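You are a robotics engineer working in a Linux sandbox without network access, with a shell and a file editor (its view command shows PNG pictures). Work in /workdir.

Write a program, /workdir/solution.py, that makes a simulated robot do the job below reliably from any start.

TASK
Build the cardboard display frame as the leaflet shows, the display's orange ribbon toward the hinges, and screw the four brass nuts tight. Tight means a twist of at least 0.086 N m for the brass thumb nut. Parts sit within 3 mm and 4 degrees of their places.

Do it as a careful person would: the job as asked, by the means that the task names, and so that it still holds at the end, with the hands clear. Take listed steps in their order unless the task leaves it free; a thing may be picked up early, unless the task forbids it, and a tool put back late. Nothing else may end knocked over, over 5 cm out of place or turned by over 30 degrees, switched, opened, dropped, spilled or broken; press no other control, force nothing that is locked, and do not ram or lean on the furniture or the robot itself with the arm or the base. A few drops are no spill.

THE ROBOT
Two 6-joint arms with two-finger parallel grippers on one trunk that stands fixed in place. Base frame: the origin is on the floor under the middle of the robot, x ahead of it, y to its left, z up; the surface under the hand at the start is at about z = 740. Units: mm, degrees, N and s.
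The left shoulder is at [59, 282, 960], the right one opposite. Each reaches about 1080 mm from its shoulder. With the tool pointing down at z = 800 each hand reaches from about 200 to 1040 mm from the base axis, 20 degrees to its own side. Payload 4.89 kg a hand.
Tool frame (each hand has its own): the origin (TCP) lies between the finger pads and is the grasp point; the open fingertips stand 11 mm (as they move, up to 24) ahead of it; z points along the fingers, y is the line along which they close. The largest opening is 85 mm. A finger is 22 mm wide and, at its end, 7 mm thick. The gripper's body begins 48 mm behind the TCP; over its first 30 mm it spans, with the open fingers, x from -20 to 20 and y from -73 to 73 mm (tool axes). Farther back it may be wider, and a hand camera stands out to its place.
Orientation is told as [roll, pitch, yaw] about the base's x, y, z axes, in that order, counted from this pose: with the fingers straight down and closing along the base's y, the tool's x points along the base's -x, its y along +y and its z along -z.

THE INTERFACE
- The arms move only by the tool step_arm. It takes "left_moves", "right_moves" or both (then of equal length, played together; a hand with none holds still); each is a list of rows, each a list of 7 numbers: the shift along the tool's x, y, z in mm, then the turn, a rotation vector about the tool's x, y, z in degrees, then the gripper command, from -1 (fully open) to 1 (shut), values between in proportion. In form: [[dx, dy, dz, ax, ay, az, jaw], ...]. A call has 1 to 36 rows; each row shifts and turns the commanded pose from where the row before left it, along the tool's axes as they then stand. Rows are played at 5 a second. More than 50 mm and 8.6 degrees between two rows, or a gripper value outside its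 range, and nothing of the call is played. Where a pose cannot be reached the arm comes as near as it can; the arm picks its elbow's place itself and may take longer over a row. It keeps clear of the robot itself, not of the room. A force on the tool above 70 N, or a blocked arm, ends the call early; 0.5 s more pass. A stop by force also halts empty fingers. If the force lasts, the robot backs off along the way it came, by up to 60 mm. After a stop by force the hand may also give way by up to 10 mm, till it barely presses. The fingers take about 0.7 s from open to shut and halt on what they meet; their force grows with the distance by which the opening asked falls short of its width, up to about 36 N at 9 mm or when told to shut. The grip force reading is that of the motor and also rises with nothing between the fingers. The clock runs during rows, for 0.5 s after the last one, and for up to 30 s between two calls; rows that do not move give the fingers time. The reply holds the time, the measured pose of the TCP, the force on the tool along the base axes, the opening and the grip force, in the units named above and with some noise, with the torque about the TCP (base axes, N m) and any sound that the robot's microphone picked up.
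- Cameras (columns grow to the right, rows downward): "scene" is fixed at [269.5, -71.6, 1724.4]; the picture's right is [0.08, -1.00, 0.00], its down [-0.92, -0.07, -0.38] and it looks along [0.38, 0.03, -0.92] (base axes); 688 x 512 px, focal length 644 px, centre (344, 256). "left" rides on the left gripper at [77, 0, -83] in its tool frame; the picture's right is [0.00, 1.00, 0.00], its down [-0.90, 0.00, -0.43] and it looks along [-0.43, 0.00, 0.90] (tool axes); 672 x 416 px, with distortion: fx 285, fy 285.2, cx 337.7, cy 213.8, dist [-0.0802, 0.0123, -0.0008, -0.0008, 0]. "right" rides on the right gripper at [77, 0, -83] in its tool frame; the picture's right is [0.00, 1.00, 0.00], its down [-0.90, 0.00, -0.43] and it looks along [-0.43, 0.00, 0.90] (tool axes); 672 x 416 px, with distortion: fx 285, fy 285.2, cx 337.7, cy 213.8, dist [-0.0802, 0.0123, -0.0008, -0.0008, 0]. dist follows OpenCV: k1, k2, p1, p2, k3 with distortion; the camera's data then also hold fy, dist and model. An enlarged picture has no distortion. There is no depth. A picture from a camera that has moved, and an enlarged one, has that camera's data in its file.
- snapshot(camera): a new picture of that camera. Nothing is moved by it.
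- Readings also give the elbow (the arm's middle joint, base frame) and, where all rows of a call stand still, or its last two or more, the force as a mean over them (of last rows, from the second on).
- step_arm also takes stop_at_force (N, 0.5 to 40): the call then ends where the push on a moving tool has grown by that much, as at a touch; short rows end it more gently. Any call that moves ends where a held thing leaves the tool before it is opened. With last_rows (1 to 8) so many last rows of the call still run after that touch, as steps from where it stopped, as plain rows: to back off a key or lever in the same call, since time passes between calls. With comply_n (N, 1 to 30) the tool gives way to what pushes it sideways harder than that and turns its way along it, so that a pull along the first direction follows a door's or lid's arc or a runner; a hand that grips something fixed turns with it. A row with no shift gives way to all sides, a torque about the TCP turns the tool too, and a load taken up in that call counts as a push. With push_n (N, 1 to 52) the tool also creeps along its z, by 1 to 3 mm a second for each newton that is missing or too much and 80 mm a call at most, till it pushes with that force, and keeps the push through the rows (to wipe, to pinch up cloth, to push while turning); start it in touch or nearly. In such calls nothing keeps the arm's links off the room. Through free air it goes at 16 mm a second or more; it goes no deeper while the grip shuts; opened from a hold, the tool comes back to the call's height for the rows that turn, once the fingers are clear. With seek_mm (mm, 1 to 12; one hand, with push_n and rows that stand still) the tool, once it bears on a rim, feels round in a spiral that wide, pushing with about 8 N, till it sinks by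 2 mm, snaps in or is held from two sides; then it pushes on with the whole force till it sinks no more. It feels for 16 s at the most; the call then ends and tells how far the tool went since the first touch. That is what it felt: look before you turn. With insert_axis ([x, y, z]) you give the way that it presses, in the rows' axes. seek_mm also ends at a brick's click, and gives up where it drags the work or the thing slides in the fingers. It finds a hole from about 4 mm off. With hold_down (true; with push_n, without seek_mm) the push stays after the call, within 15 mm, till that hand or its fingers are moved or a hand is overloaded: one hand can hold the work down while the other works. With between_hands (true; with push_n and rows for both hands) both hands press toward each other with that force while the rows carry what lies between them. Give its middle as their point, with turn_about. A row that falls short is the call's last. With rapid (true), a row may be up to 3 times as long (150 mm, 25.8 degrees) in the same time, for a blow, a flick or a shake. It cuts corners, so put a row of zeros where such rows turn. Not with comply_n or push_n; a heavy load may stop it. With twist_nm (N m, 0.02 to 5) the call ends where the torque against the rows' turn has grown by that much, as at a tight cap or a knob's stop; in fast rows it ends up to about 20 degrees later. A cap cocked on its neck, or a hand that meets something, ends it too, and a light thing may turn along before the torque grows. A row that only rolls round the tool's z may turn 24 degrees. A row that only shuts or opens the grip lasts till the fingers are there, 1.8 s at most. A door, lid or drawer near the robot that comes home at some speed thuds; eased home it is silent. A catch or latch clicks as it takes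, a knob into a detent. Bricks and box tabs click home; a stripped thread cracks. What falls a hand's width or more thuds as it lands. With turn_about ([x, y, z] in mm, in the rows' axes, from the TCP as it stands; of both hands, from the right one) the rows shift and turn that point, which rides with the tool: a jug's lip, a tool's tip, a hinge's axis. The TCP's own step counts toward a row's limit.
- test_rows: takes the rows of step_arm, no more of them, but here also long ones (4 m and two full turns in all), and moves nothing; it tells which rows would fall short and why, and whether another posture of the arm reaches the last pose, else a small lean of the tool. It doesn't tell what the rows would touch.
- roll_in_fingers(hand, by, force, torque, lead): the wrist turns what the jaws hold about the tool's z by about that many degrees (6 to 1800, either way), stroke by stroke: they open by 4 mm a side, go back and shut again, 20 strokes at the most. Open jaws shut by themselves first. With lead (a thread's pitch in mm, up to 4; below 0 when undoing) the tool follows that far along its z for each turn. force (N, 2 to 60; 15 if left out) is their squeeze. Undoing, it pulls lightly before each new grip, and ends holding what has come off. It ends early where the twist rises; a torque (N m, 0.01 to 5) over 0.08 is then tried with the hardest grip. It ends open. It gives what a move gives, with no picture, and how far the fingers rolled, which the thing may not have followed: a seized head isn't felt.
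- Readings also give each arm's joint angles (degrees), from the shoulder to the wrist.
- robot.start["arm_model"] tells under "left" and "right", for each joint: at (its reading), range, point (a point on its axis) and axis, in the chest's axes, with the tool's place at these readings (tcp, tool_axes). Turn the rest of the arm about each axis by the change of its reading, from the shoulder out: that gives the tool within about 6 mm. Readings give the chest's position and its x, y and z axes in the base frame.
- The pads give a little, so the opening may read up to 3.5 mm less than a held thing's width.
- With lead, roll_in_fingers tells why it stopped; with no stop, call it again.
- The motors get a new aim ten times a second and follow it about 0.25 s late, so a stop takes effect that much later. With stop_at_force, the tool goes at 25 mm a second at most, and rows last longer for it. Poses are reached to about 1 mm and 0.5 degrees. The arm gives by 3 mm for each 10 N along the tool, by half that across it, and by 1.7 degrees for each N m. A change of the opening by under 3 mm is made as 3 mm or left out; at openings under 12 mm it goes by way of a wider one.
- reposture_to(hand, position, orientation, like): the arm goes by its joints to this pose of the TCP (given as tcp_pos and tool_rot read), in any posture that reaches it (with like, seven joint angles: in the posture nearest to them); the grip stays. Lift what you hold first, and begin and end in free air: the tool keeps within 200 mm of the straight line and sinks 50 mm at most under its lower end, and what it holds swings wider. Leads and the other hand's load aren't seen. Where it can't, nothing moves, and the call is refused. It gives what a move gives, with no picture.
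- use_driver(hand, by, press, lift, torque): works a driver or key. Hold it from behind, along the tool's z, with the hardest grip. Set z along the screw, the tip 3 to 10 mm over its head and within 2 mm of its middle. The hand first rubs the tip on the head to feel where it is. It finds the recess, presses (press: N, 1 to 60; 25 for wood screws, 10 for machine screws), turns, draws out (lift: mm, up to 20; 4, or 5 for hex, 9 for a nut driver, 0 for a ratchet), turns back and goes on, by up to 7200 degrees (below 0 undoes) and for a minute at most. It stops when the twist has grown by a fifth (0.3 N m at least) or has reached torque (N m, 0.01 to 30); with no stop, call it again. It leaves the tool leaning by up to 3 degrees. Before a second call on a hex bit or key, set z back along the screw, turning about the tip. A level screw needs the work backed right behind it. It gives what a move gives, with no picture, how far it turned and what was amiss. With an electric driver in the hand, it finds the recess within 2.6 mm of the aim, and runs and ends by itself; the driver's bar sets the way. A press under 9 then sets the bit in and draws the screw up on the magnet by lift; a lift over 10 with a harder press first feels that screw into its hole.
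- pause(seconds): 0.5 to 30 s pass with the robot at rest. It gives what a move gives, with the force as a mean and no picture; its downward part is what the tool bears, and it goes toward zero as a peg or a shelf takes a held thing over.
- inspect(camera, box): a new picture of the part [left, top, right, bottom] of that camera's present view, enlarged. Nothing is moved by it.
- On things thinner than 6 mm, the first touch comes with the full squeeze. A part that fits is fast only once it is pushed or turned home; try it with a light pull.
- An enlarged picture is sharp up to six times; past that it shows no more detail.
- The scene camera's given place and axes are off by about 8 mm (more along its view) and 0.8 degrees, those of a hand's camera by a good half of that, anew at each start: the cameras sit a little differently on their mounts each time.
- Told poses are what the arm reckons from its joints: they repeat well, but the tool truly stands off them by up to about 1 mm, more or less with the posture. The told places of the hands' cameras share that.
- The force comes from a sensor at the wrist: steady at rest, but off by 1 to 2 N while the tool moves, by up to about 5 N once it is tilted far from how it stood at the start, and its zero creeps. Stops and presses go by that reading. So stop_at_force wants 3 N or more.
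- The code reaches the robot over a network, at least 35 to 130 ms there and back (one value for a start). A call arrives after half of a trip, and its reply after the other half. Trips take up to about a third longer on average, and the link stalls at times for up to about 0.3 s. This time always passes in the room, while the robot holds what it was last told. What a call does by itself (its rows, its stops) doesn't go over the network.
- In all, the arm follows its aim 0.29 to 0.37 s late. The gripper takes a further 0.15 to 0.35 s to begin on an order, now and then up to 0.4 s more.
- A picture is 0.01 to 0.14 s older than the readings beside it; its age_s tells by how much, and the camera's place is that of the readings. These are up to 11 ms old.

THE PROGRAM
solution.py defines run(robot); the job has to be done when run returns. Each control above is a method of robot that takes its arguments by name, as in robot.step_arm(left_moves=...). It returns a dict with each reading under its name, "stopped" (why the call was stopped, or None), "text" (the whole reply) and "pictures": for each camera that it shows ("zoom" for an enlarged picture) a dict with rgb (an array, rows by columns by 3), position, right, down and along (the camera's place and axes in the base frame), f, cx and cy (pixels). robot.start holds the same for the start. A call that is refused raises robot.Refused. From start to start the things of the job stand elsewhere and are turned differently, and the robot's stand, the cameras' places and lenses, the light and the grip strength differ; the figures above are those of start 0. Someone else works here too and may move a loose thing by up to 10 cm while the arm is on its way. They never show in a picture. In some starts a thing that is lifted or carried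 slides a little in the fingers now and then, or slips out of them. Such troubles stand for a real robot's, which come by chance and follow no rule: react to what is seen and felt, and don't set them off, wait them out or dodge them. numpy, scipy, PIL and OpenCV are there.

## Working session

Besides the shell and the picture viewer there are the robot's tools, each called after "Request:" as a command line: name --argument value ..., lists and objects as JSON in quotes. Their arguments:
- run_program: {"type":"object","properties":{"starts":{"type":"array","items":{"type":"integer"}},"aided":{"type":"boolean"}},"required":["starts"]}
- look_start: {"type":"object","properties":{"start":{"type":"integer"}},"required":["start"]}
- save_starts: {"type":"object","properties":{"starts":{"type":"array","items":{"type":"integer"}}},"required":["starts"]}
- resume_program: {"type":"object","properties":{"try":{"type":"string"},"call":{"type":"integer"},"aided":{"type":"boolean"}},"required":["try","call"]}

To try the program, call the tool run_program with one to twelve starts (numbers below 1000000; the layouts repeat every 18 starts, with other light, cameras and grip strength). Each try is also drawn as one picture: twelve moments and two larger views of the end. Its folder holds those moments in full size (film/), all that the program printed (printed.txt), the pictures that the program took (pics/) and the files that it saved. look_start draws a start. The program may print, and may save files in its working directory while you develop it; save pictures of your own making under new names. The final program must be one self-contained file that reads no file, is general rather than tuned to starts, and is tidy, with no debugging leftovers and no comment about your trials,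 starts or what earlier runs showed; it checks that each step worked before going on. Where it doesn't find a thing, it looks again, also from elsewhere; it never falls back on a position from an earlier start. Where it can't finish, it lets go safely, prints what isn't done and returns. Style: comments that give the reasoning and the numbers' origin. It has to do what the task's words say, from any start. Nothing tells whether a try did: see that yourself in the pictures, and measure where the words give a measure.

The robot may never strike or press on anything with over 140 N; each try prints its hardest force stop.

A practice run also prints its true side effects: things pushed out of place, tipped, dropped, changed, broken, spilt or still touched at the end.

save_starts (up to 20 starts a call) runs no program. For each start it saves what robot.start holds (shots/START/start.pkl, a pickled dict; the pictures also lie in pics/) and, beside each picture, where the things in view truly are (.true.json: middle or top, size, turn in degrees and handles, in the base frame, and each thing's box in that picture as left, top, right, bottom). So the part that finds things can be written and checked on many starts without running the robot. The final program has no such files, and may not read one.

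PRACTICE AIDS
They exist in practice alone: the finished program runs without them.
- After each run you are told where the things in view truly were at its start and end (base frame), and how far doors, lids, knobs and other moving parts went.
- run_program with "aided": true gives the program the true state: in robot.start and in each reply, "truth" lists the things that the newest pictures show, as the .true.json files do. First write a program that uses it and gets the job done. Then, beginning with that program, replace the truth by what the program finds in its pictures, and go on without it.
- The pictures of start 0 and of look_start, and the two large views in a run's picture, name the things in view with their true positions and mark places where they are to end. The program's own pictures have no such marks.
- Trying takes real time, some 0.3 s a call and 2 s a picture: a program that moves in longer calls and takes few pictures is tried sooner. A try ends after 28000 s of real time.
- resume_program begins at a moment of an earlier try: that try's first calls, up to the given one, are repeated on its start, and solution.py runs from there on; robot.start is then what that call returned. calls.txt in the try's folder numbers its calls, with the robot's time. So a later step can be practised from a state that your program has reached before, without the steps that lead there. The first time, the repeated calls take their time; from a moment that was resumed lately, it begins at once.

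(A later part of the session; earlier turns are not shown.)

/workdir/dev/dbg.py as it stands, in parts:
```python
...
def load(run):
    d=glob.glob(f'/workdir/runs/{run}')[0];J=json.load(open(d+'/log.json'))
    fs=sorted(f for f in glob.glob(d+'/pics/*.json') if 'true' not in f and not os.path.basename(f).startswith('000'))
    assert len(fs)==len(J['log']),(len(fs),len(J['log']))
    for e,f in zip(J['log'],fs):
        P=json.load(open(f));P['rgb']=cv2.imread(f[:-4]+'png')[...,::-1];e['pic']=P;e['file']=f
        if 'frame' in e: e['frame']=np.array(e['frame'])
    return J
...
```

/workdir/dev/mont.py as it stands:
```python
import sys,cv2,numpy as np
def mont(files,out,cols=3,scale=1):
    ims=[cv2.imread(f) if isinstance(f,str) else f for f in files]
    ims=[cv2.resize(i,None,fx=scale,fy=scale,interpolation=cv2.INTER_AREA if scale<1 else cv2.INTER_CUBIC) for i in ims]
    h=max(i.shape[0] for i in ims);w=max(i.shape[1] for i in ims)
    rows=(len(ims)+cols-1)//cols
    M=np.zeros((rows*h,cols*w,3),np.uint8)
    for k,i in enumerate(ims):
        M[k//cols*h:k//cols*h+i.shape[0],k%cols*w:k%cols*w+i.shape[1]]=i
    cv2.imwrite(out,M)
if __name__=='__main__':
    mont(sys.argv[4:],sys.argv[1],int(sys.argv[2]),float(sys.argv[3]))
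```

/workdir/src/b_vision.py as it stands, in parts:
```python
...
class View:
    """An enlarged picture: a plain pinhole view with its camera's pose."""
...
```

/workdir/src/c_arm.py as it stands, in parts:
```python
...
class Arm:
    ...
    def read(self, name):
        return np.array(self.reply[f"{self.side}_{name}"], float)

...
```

View /workdir/view/a.png

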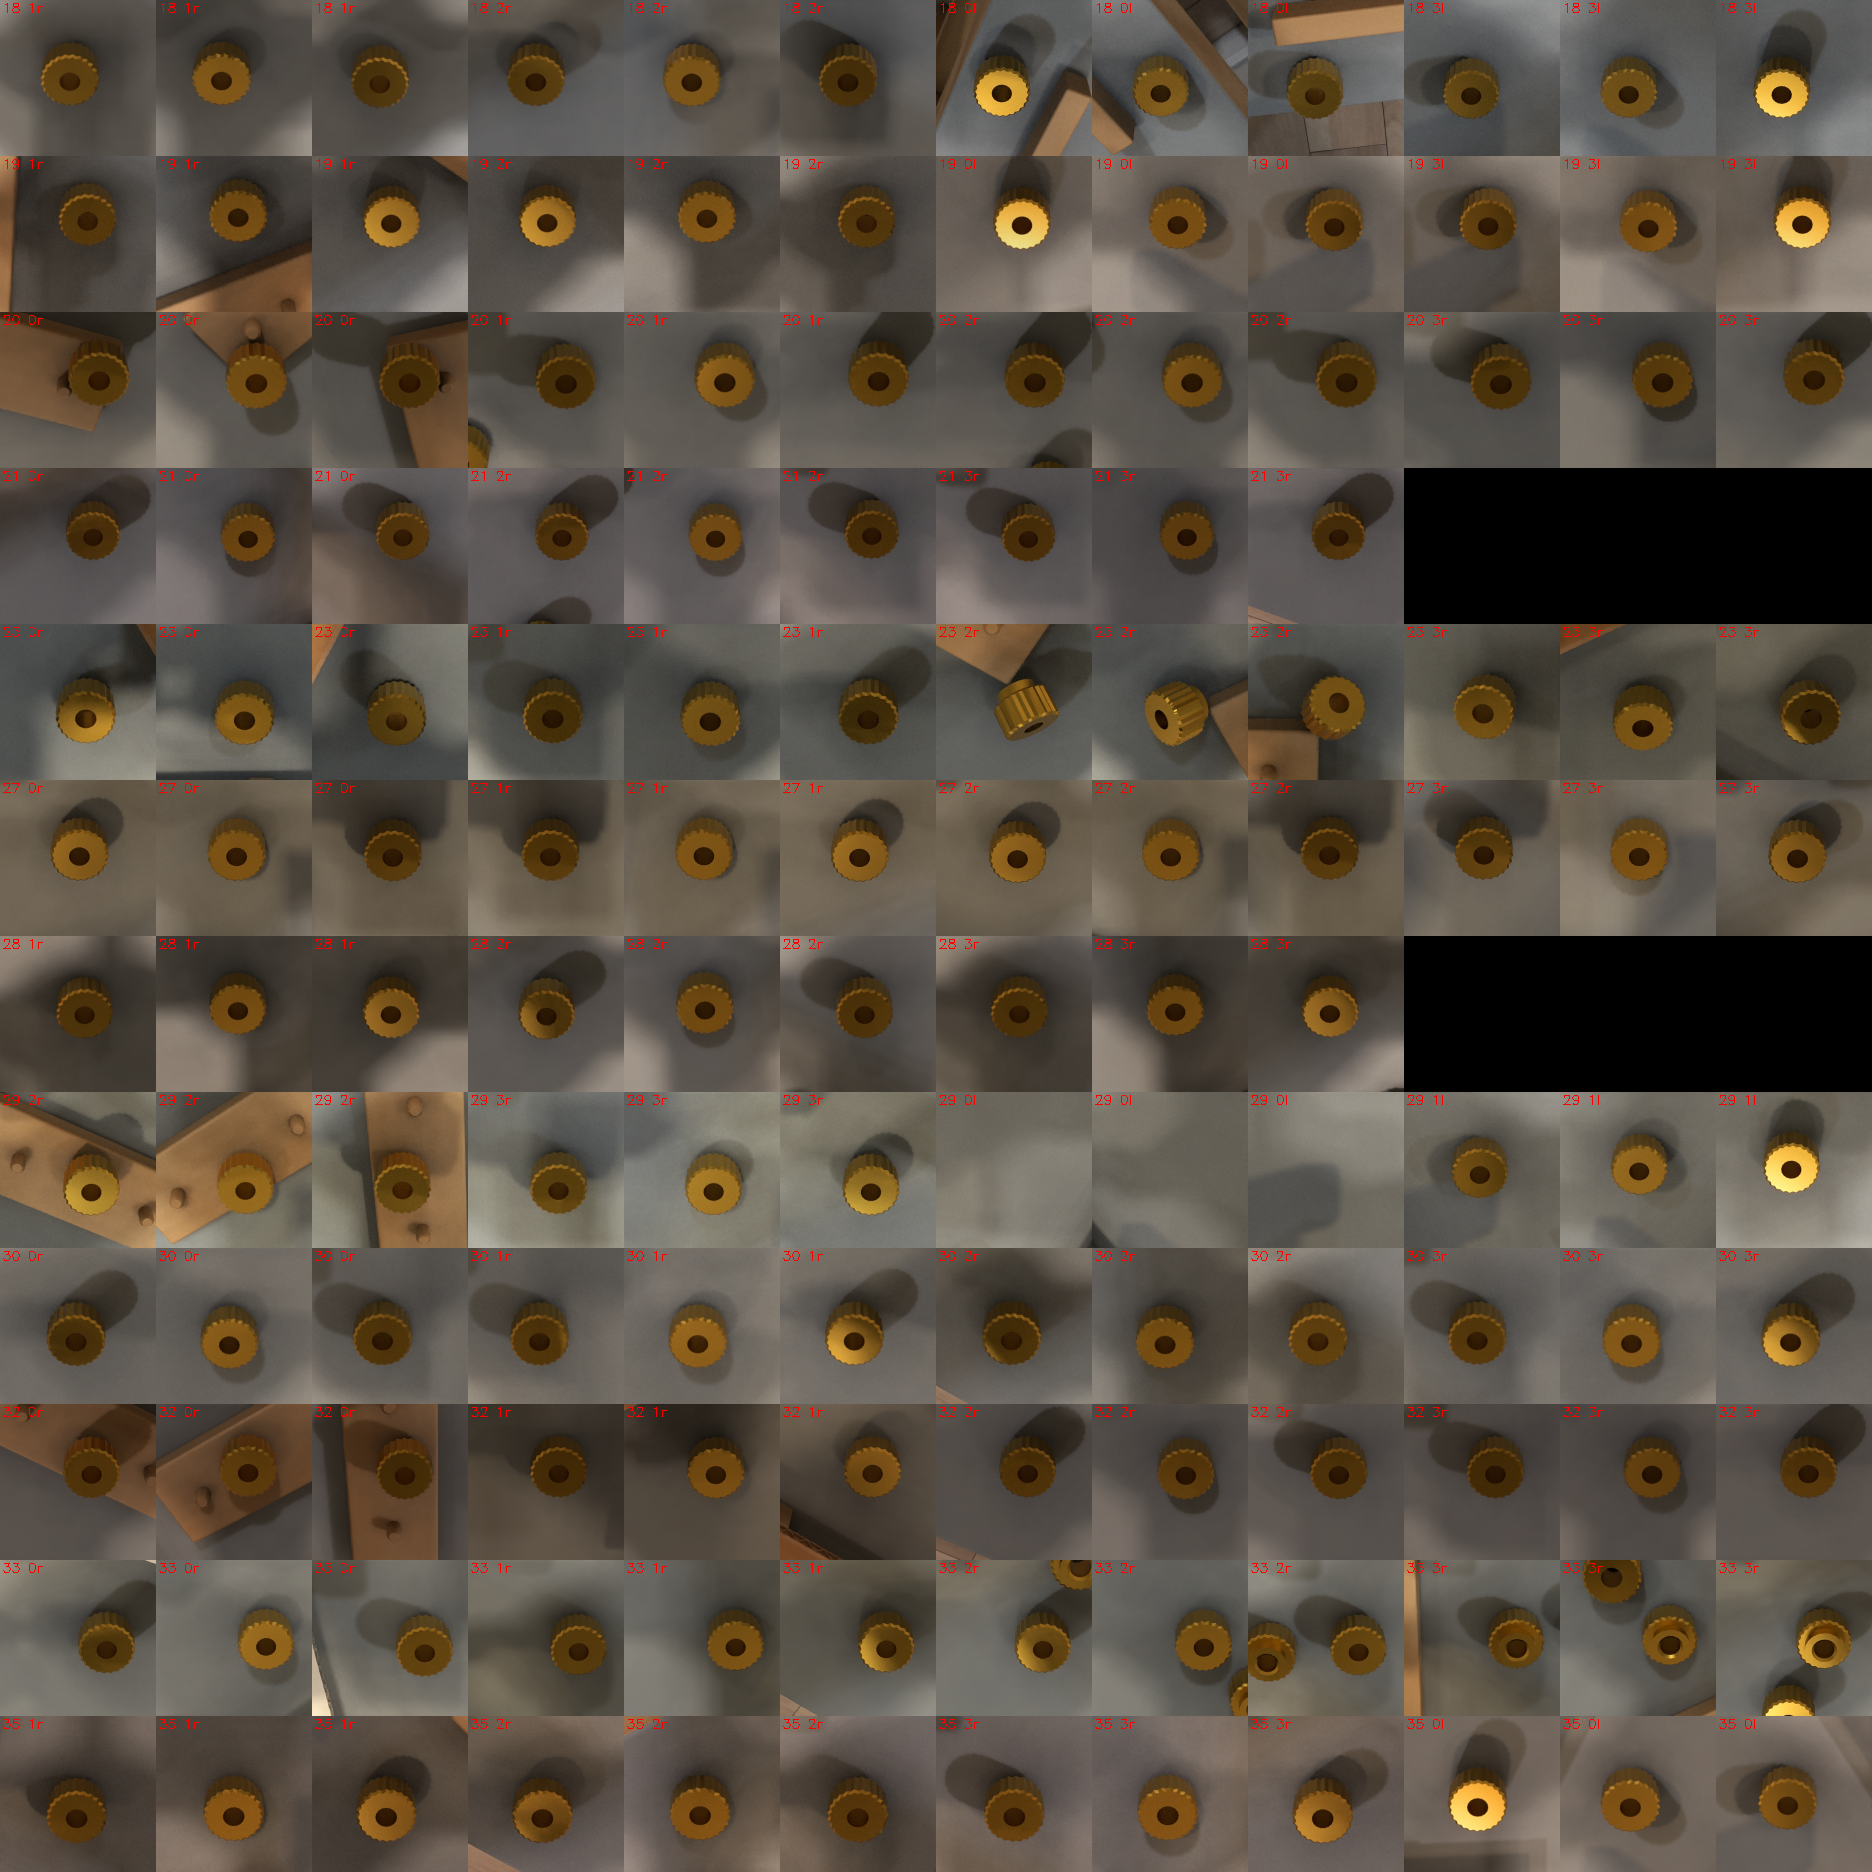

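```bash
cd /workdir; cat > dev/t8.py <<'EOF'
exec(open('/workdir/dev/dbg.py').read())
ims=[]
for n,k in ((33,3),(23,2),(20,0)):
    J=load(f'014_start{n}')
    for e in [e for e in J['log'] if e['kind']=='nut' and e['k']==k]:
        im=np.ascontiguousarray(e['pic']['rgb'][...,::-1]);v=View(e['pic'])
        s=cv2.GaussianBlur(v.rgb,(0,0),1.0)+2;y=np.log(np.sqrt(s[...,0]*s[...,1])/s[...,2])
        m=cv2.GaussianBlur((y>1.1).astype(np.float32),(0,0),35);cy,cx=np.unravel_index(m.argmax(),m.shape)
        c=cv2.getRectSubPix(im,(230,230),(float(cx),float(cy)))
        ims.append(cv2.resize(np.clip(c*1.5,0,255).astype(np.uint8),None,fx=1.35,fy=1.35,interpolation=cv2.INTER_CUBIC))
        ims.append(cv2.resize(cv2.applyColorMap(np.clip(cv2.getRectSubPix(y,(230,230),(float(cx),float(cy)))/2.5*255,0,255).astype(np.uint8),cv2.COLORMAP_TURBO),None,fx=1.35,fy=1.35))
mont(ims,'view/a.png',6)
EOF
python dev/t8.py; ls runs/007_start4/pics runs/011_start4/pics | head -60
```

```text
runs/007_start4/pics:
222_zoom.json
222_zoom.png
224_zoom.json
224_zoom.png
227_zoom.json
227_zoom.png
230_zoom.json
230_zoom.png
232_zoom.json
232_zoom.png
235_zoom.json
235_zoom.png
239_zoom.json
239_zoom.png
241_zoom.json
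241_zoom.png
243_zoom.json
243_zoom.png
246_zoom.json
246_zoom.png
248_zoom.json
248_zoom.png
250_zoom.json
250_zoom.png
252_zoom.json
252_zoom.png
254_zoom.json
254_zoom.png
256_zoom.json
256_zoom.png
258_zoom.json
258_zoom.png

runs/011_start4/pics:
335_zoom.json
335_zoom.png
341_zoom.json
341_zoom.png
345_zoom.json
345_zoom.png
348_zoom.json
348_zoom.png
350_zoom.json
350_zoom.png
355_zoom.json
355_zoom.png
357_zoom.json
357_zoom.png
359_zoom.json
359_zoom.png
361_zoom.json
361_zoom.png
363_zoom.json
363_zoom.png
365_zoom.json
365_zoom.png
367_zoom.json
367_zoom.png
369_zoom.json
```

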